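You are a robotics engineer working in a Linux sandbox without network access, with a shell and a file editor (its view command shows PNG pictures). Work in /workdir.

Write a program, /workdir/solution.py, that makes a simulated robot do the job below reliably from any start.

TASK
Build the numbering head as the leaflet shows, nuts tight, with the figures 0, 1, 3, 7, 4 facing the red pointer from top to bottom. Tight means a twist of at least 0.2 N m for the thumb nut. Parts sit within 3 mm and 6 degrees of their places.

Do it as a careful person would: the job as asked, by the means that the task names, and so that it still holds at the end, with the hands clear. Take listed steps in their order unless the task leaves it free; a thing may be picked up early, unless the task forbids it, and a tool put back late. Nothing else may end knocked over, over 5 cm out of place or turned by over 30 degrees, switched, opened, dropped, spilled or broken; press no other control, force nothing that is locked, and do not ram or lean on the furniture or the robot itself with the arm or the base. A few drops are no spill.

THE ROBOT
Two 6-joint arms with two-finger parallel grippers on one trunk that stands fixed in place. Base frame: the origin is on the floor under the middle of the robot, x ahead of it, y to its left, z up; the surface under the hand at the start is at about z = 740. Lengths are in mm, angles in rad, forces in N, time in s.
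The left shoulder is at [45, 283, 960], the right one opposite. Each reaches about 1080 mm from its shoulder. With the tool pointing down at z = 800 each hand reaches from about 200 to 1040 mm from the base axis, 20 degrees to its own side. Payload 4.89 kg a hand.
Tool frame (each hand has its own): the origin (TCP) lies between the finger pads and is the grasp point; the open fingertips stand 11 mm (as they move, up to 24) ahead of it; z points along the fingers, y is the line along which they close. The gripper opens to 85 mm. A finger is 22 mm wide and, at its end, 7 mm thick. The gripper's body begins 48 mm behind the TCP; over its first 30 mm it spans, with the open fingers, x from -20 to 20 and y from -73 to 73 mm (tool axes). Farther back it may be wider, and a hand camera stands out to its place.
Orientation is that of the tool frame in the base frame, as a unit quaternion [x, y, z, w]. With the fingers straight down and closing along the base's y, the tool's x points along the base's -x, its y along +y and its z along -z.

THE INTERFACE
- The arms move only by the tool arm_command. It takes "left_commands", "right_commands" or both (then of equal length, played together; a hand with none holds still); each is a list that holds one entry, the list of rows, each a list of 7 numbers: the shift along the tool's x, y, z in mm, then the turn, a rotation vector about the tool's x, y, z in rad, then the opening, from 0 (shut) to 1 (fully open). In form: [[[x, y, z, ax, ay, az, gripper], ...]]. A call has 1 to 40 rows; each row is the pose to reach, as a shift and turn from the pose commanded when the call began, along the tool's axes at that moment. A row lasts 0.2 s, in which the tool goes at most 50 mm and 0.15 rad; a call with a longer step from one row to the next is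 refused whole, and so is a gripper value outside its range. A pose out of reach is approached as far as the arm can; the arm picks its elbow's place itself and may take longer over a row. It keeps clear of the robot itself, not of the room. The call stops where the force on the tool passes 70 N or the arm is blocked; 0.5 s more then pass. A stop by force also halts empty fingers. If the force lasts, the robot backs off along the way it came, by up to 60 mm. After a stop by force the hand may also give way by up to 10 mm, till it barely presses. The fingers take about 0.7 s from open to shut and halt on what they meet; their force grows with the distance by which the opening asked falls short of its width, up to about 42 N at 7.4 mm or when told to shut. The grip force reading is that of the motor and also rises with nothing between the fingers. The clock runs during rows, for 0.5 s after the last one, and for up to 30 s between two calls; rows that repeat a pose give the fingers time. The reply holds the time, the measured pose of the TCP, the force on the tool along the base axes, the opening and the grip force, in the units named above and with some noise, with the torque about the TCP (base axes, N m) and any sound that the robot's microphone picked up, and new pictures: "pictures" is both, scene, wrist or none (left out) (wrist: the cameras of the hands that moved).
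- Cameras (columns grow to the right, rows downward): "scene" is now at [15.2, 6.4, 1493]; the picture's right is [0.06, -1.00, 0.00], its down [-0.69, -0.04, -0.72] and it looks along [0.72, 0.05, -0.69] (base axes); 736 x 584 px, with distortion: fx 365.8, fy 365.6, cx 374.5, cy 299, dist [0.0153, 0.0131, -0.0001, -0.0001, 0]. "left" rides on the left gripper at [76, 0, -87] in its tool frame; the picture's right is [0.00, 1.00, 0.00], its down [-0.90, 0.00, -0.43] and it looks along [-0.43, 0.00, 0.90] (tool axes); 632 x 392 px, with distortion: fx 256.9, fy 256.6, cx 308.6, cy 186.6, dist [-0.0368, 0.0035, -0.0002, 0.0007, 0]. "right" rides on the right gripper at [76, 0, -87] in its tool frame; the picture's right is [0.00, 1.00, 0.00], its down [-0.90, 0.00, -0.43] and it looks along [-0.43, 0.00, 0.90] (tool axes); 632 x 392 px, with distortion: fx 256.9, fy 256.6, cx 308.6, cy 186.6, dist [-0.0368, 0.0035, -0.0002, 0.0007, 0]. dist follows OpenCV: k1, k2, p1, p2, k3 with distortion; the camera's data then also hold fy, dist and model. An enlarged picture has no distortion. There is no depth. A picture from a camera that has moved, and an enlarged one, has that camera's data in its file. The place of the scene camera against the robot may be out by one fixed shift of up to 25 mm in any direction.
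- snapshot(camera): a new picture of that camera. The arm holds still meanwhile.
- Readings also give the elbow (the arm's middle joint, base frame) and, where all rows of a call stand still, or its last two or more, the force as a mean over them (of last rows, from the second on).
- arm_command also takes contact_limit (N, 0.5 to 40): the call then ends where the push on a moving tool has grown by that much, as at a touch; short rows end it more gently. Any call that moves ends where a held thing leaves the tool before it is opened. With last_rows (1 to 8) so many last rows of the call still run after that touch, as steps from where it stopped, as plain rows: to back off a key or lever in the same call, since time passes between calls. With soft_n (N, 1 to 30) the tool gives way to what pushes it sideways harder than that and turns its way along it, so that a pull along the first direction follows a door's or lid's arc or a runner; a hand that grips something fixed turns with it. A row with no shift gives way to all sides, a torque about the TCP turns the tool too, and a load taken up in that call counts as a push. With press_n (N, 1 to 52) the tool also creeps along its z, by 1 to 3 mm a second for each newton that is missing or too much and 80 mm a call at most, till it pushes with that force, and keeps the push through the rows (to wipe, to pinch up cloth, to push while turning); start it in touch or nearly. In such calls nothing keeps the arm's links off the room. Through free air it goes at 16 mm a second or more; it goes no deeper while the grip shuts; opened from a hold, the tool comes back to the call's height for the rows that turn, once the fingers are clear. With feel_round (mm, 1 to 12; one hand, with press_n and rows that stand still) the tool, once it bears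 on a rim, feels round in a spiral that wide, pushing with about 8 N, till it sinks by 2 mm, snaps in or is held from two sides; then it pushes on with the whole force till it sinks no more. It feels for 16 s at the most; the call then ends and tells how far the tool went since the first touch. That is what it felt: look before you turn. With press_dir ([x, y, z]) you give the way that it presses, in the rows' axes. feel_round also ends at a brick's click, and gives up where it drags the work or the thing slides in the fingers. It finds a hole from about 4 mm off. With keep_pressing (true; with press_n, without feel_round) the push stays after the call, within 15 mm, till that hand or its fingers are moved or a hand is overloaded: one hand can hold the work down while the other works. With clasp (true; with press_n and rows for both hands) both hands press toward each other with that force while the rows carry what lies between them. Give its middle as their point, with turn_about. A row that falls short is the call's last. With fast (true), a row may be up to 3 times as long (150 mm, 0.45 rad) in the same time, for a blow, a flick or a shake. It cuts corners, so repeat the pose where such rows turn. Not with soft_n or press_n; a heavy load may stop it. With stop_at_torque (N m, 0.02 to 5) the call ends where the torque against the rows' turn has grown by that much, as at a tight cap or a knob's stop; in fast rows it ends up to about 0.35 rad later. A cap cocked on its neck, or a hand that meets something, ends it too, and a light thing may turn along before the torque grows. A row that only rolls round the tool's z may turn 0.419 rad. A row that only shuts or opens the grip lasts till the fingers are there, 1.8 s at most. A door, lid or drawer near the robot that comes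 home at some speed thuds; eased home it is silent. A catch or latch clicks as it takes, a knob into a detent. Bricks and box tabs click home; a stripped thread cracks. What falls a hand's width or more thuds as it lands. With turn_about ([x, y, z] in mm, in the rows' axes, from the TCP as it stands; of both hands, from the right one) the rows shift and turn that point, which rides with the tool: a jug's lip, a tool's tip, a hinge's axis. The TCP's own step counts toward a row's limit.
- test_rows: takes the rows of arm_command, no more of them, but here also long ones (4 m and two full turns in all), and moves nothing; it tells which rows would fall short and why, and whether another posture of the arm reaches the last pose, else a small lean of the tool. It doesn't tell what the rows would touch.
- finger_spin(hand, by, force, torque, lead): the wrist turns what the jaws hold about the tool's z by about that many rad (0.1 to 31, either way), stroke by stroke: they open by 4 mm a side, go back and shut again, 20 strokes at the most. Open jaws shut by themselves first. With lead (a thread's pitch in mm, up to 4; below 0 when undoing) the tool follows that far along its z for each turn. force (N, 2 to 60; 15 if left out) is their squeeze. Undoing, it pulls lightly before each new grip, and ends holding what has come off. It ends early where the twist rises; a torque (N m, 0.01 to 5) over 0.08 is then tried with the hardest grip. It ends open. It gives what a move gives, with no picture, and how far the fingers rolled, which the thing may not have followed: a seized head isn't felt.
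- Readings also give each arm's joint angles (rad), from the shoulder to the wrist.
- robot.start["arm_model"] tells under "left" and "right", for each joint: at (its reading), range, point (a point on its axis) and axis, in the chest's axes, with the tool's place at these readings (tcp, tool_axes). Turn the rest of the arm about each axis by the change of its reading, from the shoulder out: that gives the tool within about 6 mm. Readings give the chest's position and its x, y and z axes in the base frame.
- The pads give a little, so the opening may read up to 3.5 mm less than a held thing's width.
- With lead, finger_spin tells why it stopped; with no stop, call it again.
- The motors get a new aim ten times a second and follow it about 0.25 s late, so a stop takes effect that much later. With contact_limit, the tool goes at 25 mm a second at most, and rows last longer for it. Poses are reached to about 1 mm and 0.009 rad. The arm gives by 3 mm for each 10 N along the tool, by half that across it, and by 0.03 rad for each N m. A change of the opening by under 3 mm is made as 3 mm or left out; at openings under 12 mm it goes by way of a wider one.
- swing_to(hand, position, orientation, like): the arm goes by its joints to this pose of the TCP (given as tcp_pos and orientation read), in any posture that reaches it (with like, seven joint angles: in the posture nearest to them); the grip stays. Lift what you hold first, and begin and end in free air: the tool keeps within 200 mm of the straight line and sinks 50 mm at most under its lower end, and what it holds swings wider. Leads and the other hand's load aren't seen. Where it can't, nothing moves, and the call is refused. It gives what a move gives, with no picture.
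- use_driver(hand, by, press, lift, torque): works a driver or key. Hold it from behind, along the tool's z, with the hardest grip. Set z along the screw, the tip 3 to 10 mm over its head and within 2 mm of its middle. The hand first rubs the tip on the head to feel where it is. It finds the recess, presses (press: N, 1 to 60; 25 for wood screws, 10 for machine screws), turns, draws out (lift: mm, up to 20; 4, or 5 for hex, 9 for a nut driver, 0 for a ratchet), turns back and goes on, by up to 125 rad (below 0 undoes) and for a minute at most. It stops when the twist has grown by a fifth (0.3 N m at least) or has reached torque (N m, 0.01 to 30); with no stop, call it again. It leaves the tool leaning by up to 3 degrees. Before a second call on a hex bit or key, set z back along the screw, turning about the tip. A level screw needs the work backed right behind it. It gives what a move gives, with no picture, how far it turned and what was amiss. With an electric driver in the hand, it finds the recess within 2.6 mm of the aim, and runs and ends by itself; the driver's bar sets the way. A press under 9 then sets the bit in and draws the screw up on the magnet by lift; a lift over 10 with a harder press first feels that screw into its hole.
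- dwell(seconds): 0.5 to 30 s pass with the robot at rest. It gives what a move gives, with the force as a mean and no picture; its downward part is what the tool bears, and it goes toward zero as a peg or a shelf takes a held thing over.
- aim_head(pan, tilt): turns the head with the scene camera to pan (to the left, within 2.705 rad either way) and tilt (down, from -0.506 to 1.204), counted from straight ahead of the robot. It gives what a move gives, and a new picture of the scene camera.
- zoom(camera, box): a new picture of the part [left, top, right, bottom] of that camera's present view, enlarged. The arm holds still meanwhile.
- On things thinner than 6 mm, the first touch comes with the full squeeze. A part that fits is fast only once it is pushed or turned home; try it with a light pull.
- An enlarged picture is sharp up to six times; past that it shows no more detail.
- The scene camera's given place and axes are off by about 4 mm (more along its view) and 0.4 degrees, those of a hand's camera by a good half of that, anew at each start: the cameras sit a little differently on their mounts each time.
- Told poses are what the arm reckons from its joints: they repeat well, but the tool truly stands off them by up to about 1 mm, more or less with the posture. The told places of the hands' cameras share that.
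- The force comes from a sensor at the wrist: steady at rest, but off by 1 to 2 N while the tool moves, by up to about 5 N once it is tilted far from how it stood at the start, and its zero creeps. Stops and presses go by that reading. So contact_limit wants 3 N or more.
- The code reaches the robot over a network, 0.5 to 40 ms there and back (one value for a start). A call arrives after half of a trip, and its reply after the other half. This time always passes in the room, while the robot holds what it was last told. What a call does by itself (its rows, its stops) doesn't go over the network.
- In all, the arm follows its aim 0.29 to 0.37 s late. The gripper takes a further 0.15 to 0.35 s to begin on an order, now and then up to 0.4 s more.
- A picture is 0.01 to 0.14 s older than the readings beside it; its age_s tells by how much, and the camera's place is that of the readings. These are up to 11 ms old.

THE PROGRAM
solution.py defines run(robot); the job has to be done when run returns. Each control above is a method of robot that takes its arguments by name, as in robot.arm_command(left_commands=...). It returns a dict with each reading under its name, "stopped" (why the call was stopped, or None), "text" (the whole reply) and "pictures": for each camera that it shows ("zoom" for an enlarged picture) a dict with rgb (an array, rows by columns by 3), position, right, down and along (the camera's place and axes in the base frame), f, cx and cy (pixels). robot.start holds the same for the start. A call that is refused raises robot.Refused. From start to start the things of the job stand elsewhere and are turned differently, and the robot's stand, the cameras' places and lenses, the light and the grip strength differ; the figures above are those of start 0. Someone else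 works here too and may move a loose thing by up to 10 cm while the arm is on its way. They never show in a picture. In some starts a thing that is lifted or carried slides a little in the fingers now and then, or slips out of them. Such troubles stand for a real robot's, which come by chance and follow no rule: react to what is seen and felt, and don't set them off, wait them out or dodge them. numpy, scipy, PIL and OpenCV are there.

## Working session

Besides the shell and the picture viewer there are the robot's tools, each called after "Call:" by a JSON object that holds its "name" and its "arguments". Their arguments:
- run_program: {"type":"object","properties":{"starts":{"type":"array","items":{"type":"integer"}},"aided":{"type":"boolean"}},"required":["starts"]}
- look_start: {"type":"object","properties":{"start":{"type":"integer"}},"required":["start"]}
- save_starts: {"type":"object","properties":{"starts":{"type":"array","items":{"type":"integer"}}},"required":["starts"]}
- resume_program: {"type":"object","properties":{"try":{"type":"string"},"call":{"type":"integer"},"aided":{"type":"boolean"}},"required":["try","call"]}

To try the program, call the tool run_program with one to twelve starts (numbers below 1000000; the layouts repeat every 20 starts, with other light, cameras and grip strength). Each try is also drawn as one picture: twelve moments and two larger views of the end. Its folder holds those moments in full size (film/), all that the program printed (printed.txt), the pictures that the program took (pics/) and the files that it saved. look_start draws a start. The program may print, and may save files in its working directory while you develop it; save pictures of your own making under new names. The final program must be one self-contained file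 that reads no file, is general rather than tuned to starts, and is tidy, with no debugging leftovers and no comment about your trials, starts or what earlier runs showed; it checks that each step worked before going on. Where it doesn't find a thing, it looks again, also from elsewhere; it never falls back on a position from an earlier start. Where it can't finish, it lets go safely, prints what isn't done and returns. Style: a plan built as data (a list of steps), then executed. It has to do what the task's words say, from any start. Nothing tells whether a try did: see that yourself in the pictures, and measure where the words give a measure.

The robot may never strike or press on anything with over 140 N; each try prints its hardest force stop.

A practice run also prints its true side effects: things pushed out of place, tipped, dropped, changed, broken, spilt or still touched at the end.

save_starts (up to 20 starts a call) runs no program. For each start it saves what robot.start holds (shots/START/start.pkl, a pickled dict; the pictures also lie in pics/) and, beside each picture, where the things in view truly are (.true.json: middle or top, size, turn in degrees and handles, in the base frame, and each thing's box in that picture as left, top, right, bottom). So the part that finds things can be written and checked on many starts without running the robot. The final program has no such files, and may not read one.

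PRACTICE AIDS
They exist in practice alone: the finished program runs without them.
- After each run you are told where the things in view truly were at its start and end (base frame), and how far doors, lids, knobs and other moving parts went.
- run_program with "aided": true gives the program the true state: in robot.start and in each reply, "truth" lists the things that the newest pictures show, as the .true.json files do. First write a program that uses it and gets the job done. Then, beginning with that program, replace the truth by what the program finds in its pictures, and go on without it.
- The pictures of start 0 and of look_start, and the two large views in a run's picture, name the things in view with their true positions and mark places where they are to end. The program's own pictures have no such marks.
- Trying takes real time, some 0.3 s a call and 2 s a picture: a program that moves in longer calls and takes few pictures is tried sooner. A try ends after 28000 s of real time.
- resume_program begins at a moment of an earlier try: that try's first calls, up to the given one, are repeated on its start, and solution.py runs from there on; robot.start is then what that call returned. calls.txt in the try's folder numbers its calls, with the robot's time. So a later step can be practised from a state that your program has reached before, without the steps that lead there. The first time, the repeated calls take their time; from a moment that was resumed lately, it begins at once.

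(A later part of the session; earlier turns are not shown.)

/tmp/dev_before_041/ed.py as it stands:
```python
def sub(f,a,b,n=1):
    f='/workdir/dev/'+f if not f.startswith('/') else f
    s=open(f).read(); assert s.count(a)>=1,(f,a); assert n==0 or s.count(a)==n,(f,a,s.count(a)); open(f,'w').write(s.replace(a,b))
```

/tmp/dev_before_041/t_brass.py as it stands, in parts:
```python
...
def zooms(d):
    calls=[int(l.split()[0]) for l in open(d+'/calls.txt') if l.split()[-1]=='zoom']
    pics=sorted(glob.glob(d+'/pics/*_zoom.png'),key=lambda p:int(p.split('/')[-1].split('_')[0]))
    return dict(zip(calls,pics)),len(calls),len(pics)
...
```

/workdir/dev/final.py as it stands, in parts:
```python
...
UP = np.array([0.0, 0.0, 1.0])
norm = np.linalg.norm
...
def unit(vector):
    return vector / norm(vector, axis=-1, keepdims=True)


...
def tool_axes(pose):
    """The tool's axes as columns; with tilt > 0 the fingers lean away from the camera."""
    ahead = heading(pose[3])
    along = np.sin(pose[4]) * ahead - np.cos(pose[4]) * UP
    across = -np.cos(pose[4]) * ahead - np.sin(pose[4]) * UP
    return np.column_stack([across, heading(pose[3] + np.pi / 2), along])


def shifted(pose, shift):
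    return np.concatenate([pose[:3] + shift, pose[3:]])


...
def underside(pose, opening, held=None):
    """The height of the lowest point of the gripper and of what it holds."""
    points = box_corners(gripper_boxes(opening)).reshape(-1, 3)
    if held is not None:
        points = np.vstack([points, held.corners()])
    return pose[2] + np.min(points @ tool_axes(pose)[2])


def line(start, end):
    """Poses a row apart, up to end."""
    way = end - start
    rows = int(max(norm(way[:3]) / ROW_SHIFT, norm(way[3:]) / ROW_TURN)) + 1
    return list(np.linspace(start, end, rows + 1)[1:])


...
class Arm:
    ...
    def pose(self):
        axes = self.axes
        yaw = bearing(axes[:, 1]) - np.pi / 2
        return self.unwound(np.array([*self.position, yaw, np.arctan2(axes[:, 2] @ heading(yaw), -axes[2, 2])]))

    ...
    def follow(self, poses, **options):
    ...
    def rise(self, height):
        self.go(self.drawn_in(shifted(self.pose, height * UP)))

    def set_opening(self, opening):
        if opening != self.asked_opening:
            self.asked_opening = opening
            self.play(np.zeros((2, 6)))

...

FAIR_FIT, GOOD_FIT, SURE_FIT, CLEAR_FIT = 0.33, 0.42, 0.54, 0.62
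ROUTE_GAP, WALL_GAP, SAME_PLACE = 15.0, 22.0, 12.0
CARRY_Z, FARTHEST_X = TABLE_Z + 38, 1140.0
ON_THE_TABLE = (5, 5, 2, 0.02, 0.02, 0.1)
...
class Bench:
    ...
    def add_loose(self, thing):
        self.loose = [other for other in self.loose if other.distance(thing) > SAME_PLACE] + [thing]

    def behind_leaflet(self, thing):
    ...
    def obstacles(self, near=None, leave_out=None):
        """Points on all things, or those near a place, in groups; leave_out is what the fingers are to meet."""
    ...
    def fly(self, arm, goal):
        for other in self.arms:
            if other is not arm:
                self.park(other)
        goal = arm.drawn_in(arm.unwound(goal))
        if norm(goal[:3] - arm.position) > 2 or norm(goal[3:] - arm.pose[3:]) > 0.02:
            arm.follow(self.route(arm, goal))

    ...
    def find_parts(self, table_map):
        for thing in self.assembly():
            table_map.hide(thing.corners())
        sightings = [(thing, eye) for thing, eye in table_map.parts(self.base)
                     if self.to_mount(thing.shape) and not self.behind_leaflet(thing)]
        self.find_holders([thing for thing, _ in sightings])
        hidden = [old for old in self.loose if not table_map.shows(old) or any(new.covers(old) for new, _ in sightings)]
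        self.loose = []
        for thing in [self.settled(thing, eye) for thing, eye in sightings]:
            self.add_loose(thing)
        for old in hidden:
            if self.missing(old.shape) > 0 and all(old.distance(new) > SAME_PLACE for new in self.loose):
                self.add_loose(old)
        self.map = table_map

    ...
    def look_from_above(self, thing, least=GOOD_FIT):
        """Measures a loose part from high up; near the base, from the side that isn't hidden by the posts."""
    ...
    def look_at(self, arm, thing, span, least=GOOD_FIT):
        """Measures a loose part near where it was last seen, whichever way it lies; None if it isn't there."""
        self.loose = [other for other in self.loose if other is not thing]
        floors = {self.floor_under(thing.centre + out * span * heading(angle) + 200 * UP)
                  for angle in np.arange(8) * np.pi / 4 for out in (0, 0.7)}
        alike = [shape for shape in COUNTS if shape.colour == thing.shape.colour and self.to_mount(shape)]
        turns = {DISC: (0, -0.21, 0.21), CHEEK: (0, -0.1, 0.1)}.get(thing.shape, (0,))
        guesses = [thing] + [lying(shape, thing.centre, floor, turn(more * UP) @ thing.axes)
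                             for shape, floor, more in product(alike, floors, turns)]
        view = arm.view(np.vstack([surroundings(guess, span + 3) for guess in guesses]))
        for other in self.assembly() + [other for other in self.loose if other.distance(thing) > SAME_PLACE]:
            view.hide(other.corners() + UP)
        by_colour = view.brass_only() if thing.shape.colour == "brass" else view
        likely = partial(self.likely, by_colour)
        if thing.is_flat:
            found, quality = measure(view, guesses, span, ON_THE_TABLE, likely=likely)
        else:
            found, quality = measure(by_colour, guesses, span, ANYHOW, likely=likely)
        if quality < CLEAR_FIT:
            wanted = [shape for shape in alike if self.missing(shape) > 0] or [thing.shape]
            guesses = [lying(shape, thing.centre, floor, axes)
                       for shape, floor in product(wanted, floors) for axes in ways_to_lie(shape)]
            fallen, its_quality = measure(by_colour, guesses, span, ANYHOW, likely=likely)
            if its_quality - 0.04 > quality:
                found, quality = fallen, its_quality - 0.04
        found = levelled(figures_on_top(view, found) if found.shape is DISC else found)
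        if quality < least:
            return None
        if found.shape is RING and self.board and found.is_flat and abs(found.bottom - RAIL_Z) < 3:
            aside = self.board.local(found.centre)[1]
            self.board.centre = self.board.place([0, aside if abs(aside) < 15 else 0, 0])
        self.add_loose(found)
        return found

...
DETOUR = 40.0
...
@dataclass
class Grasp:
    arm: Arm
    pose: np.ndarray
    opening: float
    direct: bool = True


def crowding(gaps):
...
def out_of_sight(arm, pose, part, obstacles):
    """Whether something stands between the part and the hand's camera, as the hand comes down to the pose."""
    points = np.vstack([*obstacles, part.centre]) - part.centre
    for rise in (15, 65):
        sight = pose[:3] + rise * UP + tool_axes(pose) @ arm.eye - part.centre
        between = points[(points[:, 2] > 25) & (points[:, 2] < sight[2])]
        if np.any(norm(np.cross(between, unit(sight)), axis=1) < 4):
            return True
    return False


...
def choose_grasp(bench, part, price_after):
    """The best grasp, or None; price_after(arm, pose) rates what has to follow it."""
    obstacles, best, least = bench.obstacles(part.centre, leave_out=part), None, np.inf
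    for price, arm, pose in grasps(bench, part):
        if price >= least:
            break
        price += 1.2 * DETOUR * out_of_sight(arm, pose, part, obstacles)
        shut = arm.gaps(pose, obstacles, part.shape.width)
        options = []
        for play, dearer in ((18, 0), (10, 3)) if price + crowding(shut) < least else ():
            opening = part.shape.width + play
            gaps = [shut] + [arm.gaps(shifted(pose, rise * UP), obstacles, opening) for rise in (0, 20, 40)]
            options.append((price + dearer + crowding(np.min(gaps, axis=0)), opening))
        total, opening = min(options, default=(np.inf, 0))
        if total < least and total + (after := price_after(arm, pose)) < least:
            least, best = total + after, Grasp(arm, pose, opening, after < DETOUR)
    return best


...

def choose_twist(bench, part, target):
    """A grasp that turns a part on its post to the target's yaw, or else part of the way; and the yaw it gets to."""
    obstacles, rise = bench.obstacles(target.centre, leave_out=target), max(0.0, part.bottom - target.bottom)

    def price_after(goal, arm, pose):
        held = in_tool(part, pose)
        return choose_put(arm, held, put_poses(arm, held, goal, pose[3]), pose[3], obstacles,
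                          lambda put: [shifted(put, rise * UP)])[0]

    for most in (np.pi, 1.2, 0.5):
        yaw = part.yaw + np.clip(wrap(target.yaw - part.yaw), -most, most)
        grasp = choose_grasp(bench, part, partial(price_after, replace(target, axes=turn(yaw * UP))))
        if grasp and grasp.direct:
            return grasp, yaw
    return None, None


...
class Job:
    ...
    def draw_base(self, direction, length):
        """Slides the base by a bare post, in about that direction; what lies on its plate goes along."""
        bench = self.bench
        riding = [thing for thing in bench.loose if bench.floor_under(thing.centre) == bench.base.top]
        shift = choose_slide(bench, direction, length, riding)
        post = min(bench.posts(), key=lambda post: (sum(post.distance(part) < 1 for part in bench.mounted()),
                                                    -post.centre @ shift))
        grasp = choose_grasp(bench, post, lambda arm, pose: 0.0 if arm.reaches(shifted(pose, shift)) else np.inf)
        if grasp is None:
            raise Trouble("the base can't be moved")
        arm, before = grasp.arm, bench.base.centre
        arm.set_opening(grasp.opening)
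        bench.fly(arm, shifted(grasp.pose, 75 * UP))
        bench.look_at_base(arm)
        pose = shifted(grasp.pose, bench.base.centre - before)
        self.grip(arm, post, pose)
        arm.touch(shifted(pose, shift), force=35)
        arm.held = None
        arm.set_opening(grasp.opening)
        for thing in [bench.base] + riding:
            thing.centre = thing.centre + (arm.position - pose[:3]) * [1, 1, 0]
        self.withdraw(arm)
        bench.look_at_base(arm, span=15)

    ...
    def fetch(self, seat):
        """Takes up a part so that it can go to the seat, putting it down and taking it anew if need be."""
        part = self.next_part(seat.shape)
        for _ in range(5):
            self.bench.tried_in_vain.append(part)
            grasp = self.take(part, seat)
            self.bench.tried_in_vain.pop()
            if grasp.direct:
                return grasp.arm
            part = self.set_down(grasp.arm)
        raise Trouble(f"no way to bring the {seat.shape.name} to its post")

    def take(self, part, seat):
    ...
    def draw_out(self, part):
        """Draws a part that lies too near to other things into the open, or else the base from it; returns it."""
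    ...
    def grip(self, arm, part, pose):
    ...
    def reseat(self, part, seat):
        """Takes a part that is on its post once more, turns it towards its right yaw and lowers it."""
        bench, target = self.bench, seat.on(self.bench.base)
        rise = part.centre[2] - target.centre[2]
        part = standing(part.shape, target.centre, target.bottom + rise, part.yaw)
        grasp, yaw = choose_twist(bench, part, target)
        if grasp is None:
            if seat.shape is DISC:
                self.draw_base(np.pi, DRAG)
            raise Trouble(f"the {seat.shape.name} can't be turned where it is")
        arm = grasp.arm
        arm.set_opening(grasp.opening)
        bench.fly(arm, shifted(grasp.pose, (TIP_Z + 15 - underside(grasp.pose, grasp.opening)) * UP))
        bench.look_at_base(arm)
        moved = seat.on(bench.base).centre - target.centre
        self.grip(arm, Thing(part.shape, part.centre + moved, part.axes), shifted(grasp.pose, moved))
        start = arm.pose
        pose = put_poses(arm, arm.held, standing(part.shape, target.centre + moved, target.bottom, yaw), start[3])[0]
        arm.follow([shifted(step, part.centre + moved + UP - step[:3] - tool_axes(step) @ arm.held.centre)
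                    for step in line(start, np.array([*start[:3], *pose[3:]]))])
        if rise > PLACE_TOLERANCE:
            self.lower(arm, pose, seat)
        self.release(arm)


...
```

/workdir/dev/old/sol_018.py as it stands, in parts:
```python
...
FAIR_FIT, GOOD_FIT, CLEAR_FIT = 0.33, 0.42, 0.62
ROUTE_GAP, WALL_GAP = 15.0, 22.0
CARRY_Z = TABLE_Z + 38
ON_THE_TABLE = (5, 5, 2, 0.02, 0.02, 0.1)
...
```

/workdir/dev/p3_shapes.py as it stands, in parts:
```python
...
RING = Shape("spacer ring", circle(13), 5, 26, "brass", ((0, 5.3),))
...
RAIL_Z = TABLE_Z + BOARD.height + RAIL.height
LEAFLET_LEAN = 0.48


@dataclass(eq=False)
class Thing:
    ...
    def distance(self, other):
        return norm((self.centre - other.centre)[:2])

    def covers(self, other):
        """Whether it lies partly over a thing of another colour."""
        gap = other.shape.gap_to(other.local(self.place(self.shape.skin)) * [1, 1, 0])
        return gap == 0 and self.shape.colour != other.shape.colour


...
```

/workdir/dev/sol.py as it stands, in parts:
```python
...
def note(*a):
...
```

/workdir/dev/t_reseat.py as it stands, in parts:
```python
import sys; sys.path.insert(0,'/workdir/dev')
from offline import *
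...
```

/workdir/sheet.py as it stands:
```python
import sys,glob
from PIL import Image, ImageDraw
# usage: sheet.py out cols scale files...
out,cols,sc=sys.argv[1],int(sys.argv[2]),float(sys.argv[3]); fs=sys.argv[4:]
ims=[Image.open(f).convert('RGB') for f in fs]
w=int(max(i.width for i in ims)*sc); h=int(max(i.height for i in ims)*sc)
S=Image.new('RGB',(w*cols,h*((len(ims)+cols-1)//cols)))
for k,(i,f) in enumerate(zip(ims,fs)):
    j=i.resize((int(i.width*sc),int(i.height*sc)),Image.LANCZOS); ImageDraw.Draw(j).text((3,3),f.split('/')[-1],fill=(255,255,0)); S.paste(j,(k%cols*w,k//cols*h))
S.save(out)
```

```bash
cd /workdir && for s in 15; do echo "== $s"; n=$(grep -n "DROP" runs/041_start$s/log.txt | tail -1 | cut -d: -f1); sed -n "$n,+36p" runs/041_start$s/log.txt | grep -v " read \| seat \| base base" | cut -c1-200 | sed 's/leaflet.*board[^a]*a\[0. 0.\]//'; done; grep -n "survey" runs/041_start17/log.txt | tail -1 | cut -c1-600
```

```text
== 15
699 t1497 DROP thumb nut 4 36 [1080.7  -387.3   908.33   -0.26    0.62]
700 t1500 TROUBLE let go on purpose
707 t1508 survey base[749.74 -49.26 748.98] y-41.5 a[-0.1 -0.1] 
707 t1508 newcomers
721 t1530 survey base[749.92 -49.23 748.89] y-41.5 a[-0.1 -0.1] 
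721 t1530 newcomers
724 t1539 plain nut[698.11 -53.12 862.49] y0.2 a[0.3 0.2] 0.00 any nut[708.99 -26.03 878.05] y-128.7 a[10.3 11.1] 0.29
724 t1539 part nut[708.99 -26.03 878.05] y-128.7 a[10.3 11.1] 0.25
726 t1551 plain nut[748.83  -2.87 862.62] y-0.1 a[-0. -0.] 0.00 any nut[720.81 -11.18 879.03] y128.2 a[  7.9 -16.9] 0.30
726 t1551 part nut[720.81 -11.18 879.03] y128.2 a[  7.9 -16.9] 0.26
729 t1567 plain nut[766.   -77.23 863.06] y-0.1 a[-0.  -0.1] 0.30 any nut[757.73 -70.58 808.69] y-148.2 a[-45.  -27.9] 0.00
729 t1567 part nut[766.   -77.23 863.06] y-0.1 a[0. 0.] 0.30
731 t1581 plain nut[795.42 -56.73 836.76] y-0.1 a[0.1 0.3] 0.21 any nut[757.27 -69.42 825.  ] y20.0 a[53.8 19.6] 0.00
731 t1581 part nut[795.42 -56.73 836.76] y-0.1 a[0. 0.] 0.21
758 t1641 survey base[749.92 -49.23 748.89] y-41.5 a[-0.1 -0.1] 
760 t1652 plain nut[701.01 -52.49 861.42] y-0.5 a[0.8 0.6] 0.00 any nut[709.08 -25.84 877.96] y-128.7 a[10.1 10.8] 0.33
760 t1652 part nut[709.08 -25.84 877.96] y-128.7 a[10.1 10.8] 0.29
762 t1664 plain nut[754.55 -34.5  875.89] y-0.3 a[ 0.4 -0.2] 0.00 any nut[721.03 -10.21 880.31] y128.3 a[  7.  -15.7] 0.32
762 t1664 part nut[721.03 -10.21 880.31] y128.3 a[  7.  -15.7] 0.28
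765 t1679 plain nut[766.13 -77.31 863.11] y0.1 a[ 0.1 -0.1] 0.38 any nut[755.98 -70.58 807.  ] y-100.0 a[ -9.9 -56.4] 0.00
765 t1679 part nut[766.13 -77.31 863.11] y0.1 a[0. 0.] 0.38
767 t1693 plain nut[788.77 -56.12 837.43] y-0.3 a[-0.1 -0.5] 0.28 any nut[757.27 -69.42 825.  ] y20.0 a[53.8 19.6] 0.00
767 t1693 part nut[788.77 -56.12 837.43] y-0.3 a[0. 0.] 0.28
767 t1693 TROUBLE no thumb nut is found
773 t1714 survey base[749.93 -49.23 748.88] y-41.5 a[-0.1 -0.1] 
773 t1714 newcomers
584:945 t2132 survey base[812.27  15.57 748.95] y144.0 a[0.1 0.1] leaflet[1018.79   89.17  872.16] y1.4 a[-50.8  -1.3] board[ 854.2  -209.83  744.  ] y-1.8 a[0. 0.] disc[820.64 159.54 746.5 ] y20.4 a[0. 0.] nut[ 840.46 -282.21  747.  ] y0.2 a[0. 0.] nut[841.09 -86.84 757.  ] y0.5 a[0. 0.] ring[ 929.95 -300.25  742.5 ] y-1.8 a[0. 0.] sleeve[ 872.2  -123.09  795.  ] y-2.1 a[0. 0.] cheek[ 776.25 -383.92  744.  ] y25.7 a[0. 0.]
```

```bash
cd /workdir && python3 sheet.py /tmp/s.png 3 0.9 runs/041_start9/fit_765_part.jpg runs/041_start9/fit_768_part.jpg runs/041_start9/fit_803_part.jpg runs/041_start17/fit_534_part.jpg runs/041_start17/fit_537_part.jpg runs/041_start17/fit_557_part.jpg runs/041_start17/fit_600_part.jpg runs/041_start17/fit_577_part.jpg $(python3 - <<'E'
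import sys; sys.path.insert(0,'dev')
from t_brass import zooms
Z,_,_=zooms('runs/041_start15'); print(Z[max(k for k in Z if k<=704)])
E
); grep -n "survey" runs/041_start9/log.txt | tail -1 | cut -c1-600
```

```text
902:1474 t3410 survey base[737.83  65.13 748.59] y-63.7 a[-0.1  0. ] leaflet[1028.81  136.    872.16] y0.0 a[-50.8   0. ] board[ 888.99 -136.78  744.  ] y1.9 a[0. 0.] disc[904.02 135.19 746.5 ] y20.2 a[0. 0.] nut[ 674.26 -268.98  747.  ] y0.0 a[0. 0.] nut[ 783.67 -319.08  747.  ] y0.0 a[0. 0.] sleeve[856.68 -34.17 795.  ] y1.4 a[0. 0.] sleeve[ 999.5  -441.57  785.  ] y-0.5 a[0. 0.] cheek[754.89 -28.55 744.  ] y4.2 a[0. 0.]
```

View /tmp/s.png

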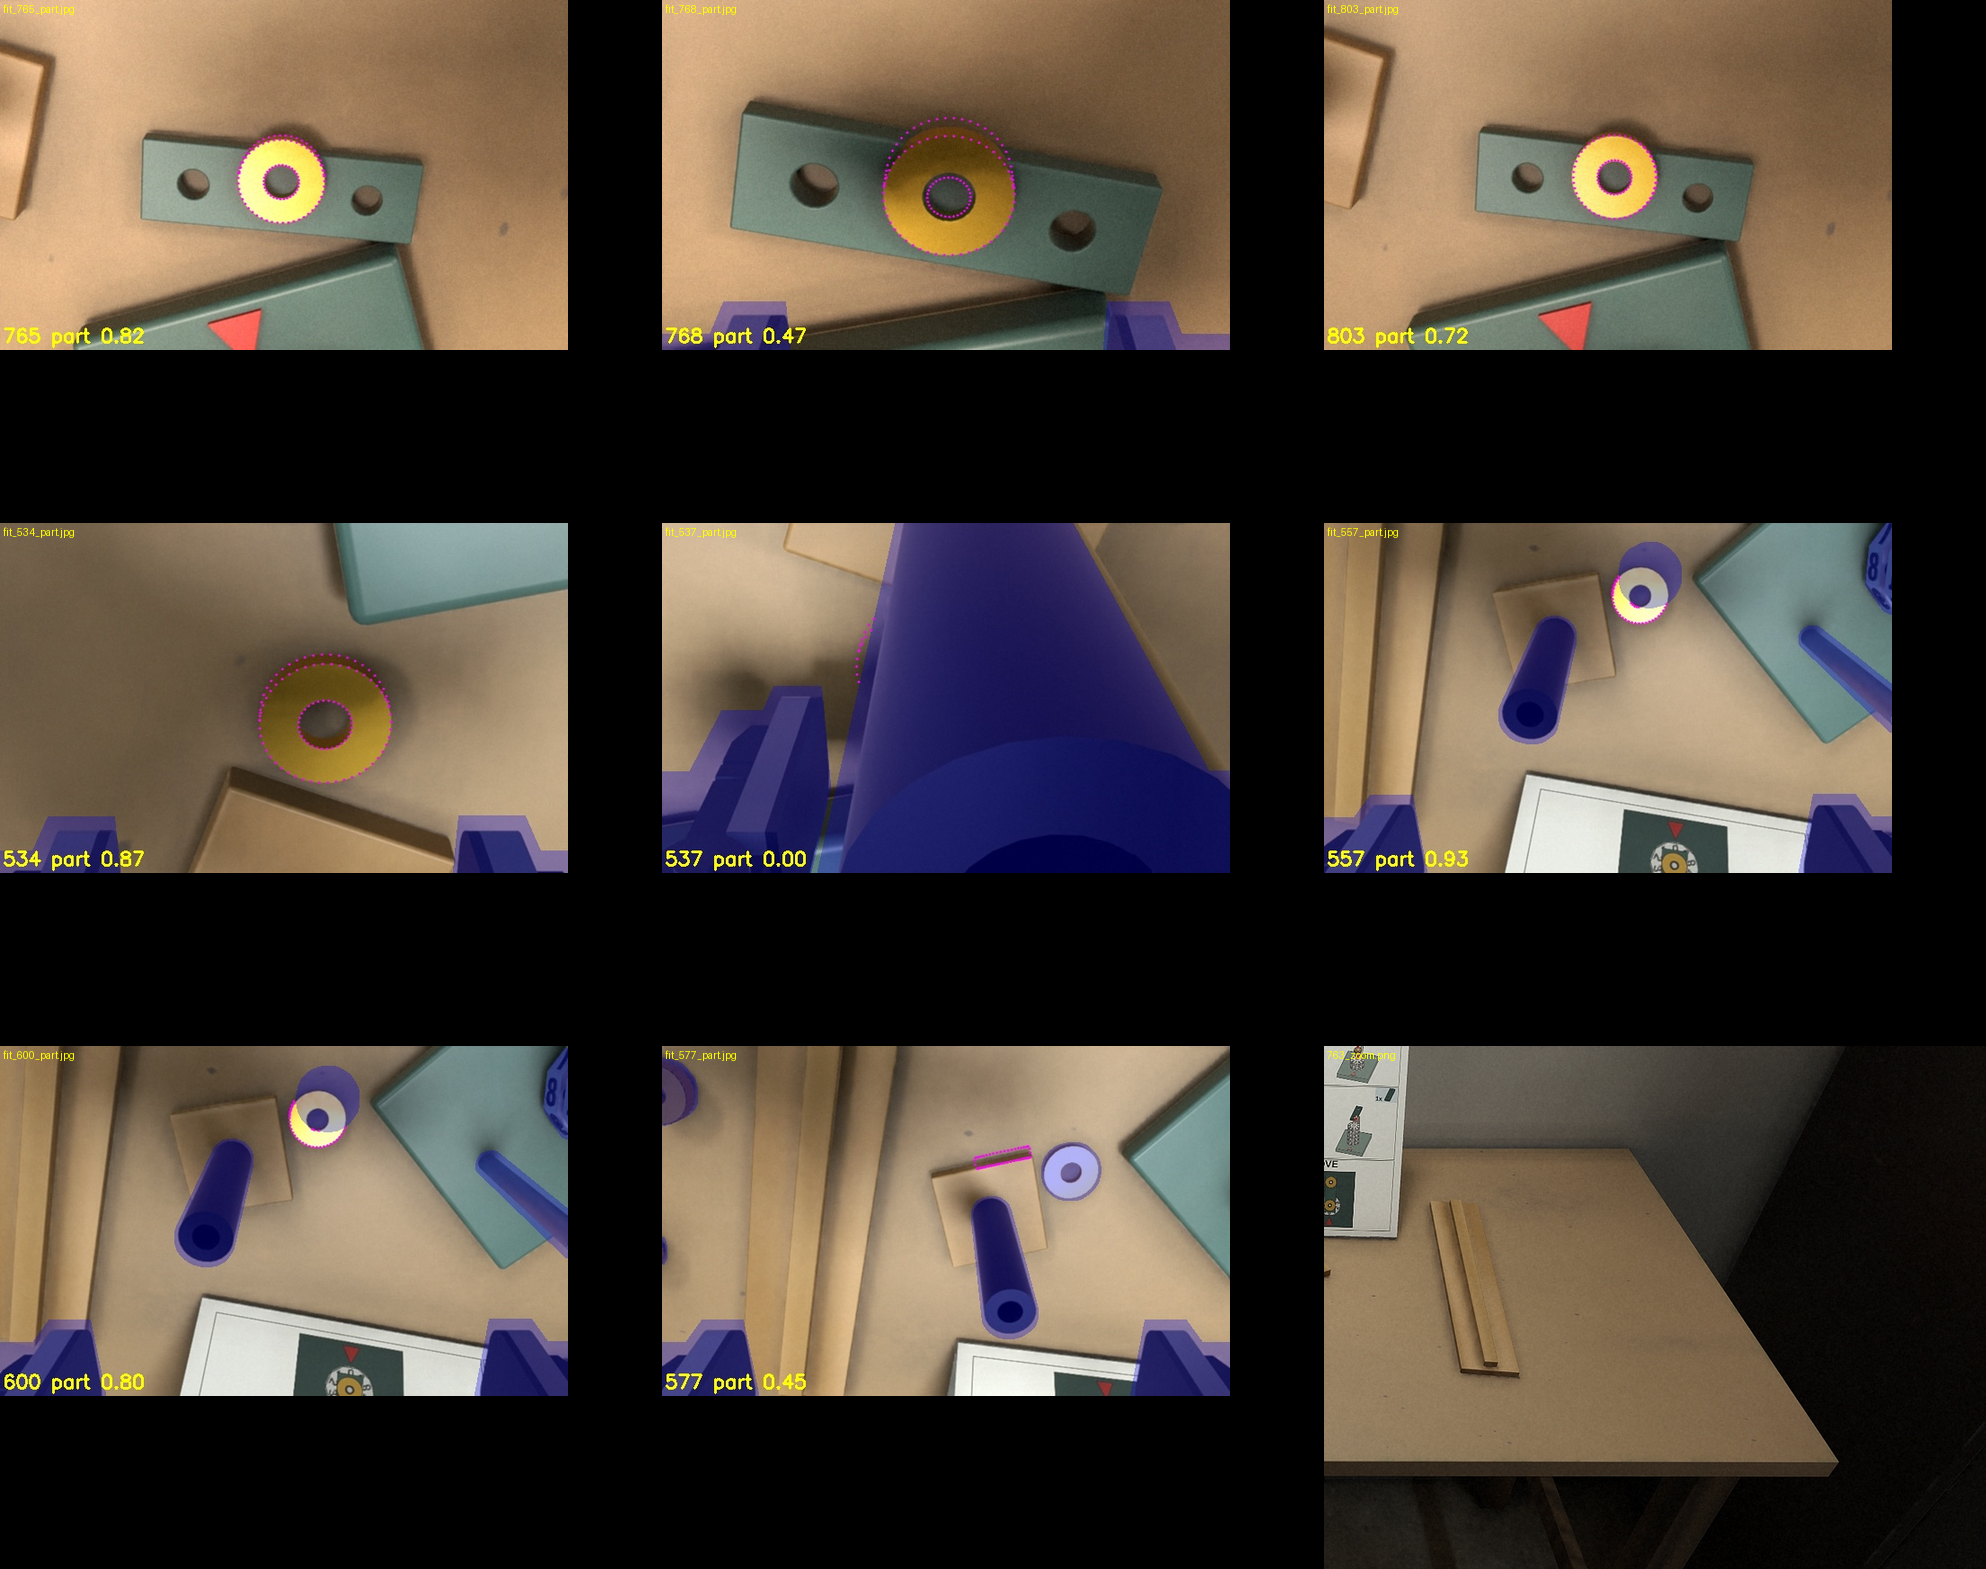

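```bash
cd /workdir && cat > /tmp/e2.py <<'E'
import sys; sys.path.insert(0,'/workdir/dev')
from ed import sub
# sweep round the post
sub('p8_plan.py','''def choose_twist(bench, part, target):
''','''def round_the_post(held, start, end):
    """Poses from start to the yaw and tilt of end that keep the held part where it is."""
    centre = start[:3] + tool_axes(start) @ held.centre
    return [shifted(step, centre - step[:3] - tool_axes(step) @ held.centre)
            for step in line(start, np.array([*start[:3], *end[3:]]))]


def choose_twist(bench, part, target):
''')
sub('p8_plan.py','''    obstacles, rise = bench.obstacles(target.centre, leave_out=target), max(0.0, part.bottom - target.bottom)
''','''    obstacles = bench.obstacles(target.centre, leave_out=target)
''')
sub('p8_plan.py','''                          lambda put: [shifted(put, rise * UP)])[0]
''','''                          lambda put: round_the_post(held, pose, put)[::-2])[0]
''')
sub('p9_job.py','''        arm.follow([shifted(step, part.centre + moved + UP - step[:3] - tool_axes(step) @ arm.held.centre)
                    for step in line(start, np.array([*start[:3], *pose[3:]]))])
''','''        arm.follow(round_the_post(arm.held, shifted(start, UP), pose))
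''')
# a part may lie on one of another colour
sub('p7_bench.py','''        self.loose = [other for other in self.loose if other.distance(thing) > SAME_PLACE] + [thing]
''','''        self.loose = [other for other in self.loose if not other.may_be(thing)] + [thing]
''')
sub('p7_bench.py','''all(old.distance(new) > SAME_PLACE for new in self.loose):''','''not any(old.may_be(new) for new in self.loose):''')
sub('p7_bench.py','''[other for other in self.loose if other.distance(thing) > SAME_PLACE]:
''','''[other for other in self.loose if not other.may_be(thing)]:
''')
sub('p7_bench.py','''ROUTE_GAP, WALL_GAP, SAME_PLACE = 15.0, 22.0, 12.0
''','''ROUTE_GAP, WALL_GAP = 15.0, 22.0
''')
sub('p3_shapes.py','''LEAFLET_LEAN = 0.48
''','''LEAFLET_LEAN = 0.48
SAME_PLACE = 12.0
''')
sub('p3_shapes.py','''    def covers(self, other):
''','''    def may_be(self, other):
        """Whether the two may be sightings of the same thing."""
        return self.shape.colour == other.shape.colour and self.distance(other) < SAME_PLACE

    def covers(self, other):
''')
# tries
sub('p9_job.py','''            self.bench.tried_in_vain.append(part)
            grasp = self.take(part, seat)
            self.bench.tried_in_vain.pop()
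''','''            try:
                grasp = self.take(part, seat)
            except Trouble:
                self.bench.tried_in_vain.append(part)
                raise
''')
sub('p7_bench.py','''        if quality < least:
            return None
        if found.shape is RING and''','''        if quality < least:
            return None
        if quality > BEYOND_DOUBT:
            self.tried_in_vain = [old for old in self.tried_in_vain if old.distance(found) > 2 * SAME_PLACE]
        if found.shape is RING and''')
sub('p7_bench.py','''FAIR_FIT, GOOD_FIT, SURE_FIT, CLEAR_FIT = 0.33, 0.42, 0.54, 0.62
''','''FAIR_FIT, GOOD_FIT, SURE_FIT, CLEAR_FIT, BEYOND_DOUBT = 0.33, 0.42, 0.54, 0.62, 0.72
''')
# grasps from which the part isn't seen
sub('p8_plan.py','''    opening: float
    direct: bool = True
''','''    opening: float
    direct: bool
    blind: bool
''')
sub('p8_plan.py','''class Grasp:
''','''class Grasp:
    """direct: the part can go on to its seat as it is held; blind: the hand's camera won't see it on the way down."""
''')
sub('p8_plan.py','''        price += 1.2 * DETOUR * out_of_sight(arm, pose, part, obstacles)
''','''        blind = out_of_sight(arm, pose, part, obstacles)
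        price += 1.2 * DETOUR * blind
''')
sub('p8_plan.py','''Grasp(arm, pose, opening, after < DETOUR)''','''Grasp(arm, pose, opening, after < DETOUR, blind)''')
sub('p9_job.py','''            if grasp is None:
                part = bench.look_from_above(self.draw_out(part) if looks else part)
                continue
            arm, way = grasp.arm, grasp.pose - grasp.arm.pose
            note("grasp", arm.side, grasp.pose, grasp.opening, grasp.direct)
            arm.set_opening(grasp.opening)
            if looks >= 2 and norm(way[:2]) < 2.5 and norm(way[3:]) < 0.1:
                self.grip(arm, part, grasp.pose)
                bench.loose.remove(part)
                arm.rise(27)
                return grasp
            clear = part.top + 8 - underside(grasp.pose, grasp.opening)
            bench.fly(arm, shifted(grasp.pose, (clear if looks else clear + 50) * UP))
            part = bench.look_at(arm, part, 6 if looks else 20)
''','''            if grasp is None or (grasp.blind and not looks):
                part = bench.look_from_above(self.draw_out(part) if looks else part)
                continue
            arm, way = grasp.arm, grasp.pose - grasp.arm.pose
            note("grasp", arm.side, grasp.pose, grasp.opening, grasp.direct, "blind" * grasp.blind)
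            arm.set_opening(grasp.opening)
            if looks < 2 or norm(way[:2]) > 2.5 or norm(way[3:]) > 0.1 or grasp.blind:
                clear = part.top + 8 - underside(grasp.pose, grasp.opening)
                bench.fly(arm, shifted(grasp.pose, (clear if looks else clear + 50) * UP))
                if not grasp.blind:
                    part = bench.look_at(arm, part, 6 if looks else 20)
                    continue
            self.grip(arm, part, grasp.pose)
            bench.loose.remove(part)
            arm.rise(27)
            return grasp
''')
sub('p8_plan.py','''        if np.any(norm(np.cross(between, unit(sight)), axis=1) < 4):
            return True
''','''        if np.any(norm(np.cross(between, unit(sight)), axis=1) < 4):
            return True
''')
E
python3 /tmp/e2.py && ./build.sh && grep -n "Grasp(" dev/final.py; (python3 dev/t_reseat.py 3 4 6 2>&1 | tail -12) & (python3 dev/t_reseat.py 13 15 11 2>&1 | tail -12); wait
```

```text
1457:            least, best = total + after, Grasp(arm, pose, opening, after < DETOUR, blind)
13 [817.  73.] 18 l,l,ll,llllll
15 [738. -63.] 22 l,l,r,rr
11 [804.  45.] -2 l,r,lll,llllDrr
3 [874. 119.] 3 Dl,l,Dlll,DllllDll
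4 [790.  -7.] 20 l,l,ll,lllll
6 [ 760. -130.] 9 r,r,rrl,rlrrr
```

```bash
cd /workdir && ls && ./build.sh && wc -l dev/final.py dev/sol.py && awk 'length>120' dev/final.py | wc -l && cat dev/twist_tail.py dev/drop_tail.py
```

```text
build.sh
cam.py
dev
lay.py
pics
runs
sheet.py
shots
solution.py
start0
  2026 dev/final.py
  2092 dev/sol.py
  4118 total
1


# ---- fault injection: threads some discs with a wrong turn
_wrong = {4: None, 7: None, 0: None}
_fetch1, _thread1 = Job.fetch, Job.thread
def _off(seat):
    if seat.shape is not DISC or seat.figure not in _wrong: return seat
    if _wrong[seat.figure] is None: _wrong[seat.figure] = float(np.random.RandomState().choice([0.25, -0.3, 1.3, -2.4, 4.4]))
    return replace(seat, figure=seat.figure + _wrong[seat.figure])
def _thread2(self, arm, seat):
    note('TWIST', _off(seat).figure - seat.figure)
    try: _thread1(self, arm, _off(seat))
    finally:
        if _off(seat) in self.maybe_on: self.maybe_on.add(seat)
Job.fetch = lambda self, seat: _fetch1(self, _off(seat))
Job.thread = _thread2


# ---- fault injection: lets go of parts in mid-carry
_rng = np.random.RandomState()
_left = {}
_thread0 = Job.thread
def _thread(self, arm, seat):
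    if _left.setdefault(seat, DROPS.get(seat.shape.name, 0)) > 0:
        _left[seat] -= 1
        bench = self.bench
        pose = self.threading_pose(arm, seat)
        goal = shifted(pose, (TIP_Z - PLATE_Z - seat.level + 25 + seat.shape.slide) * UP + 30 * heading(pose[3]))
        for other in bench.arms:
            if other is not arm: bench.park(other)
        path = bench.route(arm, arm.drawn_in(arm.unwound(goal)))
        k = _rng.randint(int(FROM * len(path)), len(path))
        if k > 3: arm.follow(path[:k - 3])
        poses = path[max(0, k - 3):k + 5]; first = min(k, 2) if k > 3 else max(0, k - 1)
        position, axes = arm.position, arm.axes
        rows = [[float(v) for v in (*((p[:3] - position) @ axes), *Rotation.from_matrix(axes.T @ tool_axes(p)).as_rotvec(), 0 if i < first else (seat.shape.width + 5) / 85)] for i, p in enumerate(poses + [poses[-1]] * 2)]
        note('DROP', seat.shape.name, k, len(path), path[k])
        bench.controls.call('arm_command', **{arm.side + '_commands': [rows]})
        arm.asked_opening = seat.shape.width + 5; arm.held = None
        raise Trouble('let go on purpose')
    _thread0(self, arm, seat)
Job.thread = _thread
_plan0 = make_plan
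def make_plan():
    return [s for i, s in enumerate(_plan0()) if KEEP is None or i in KEEP]
```

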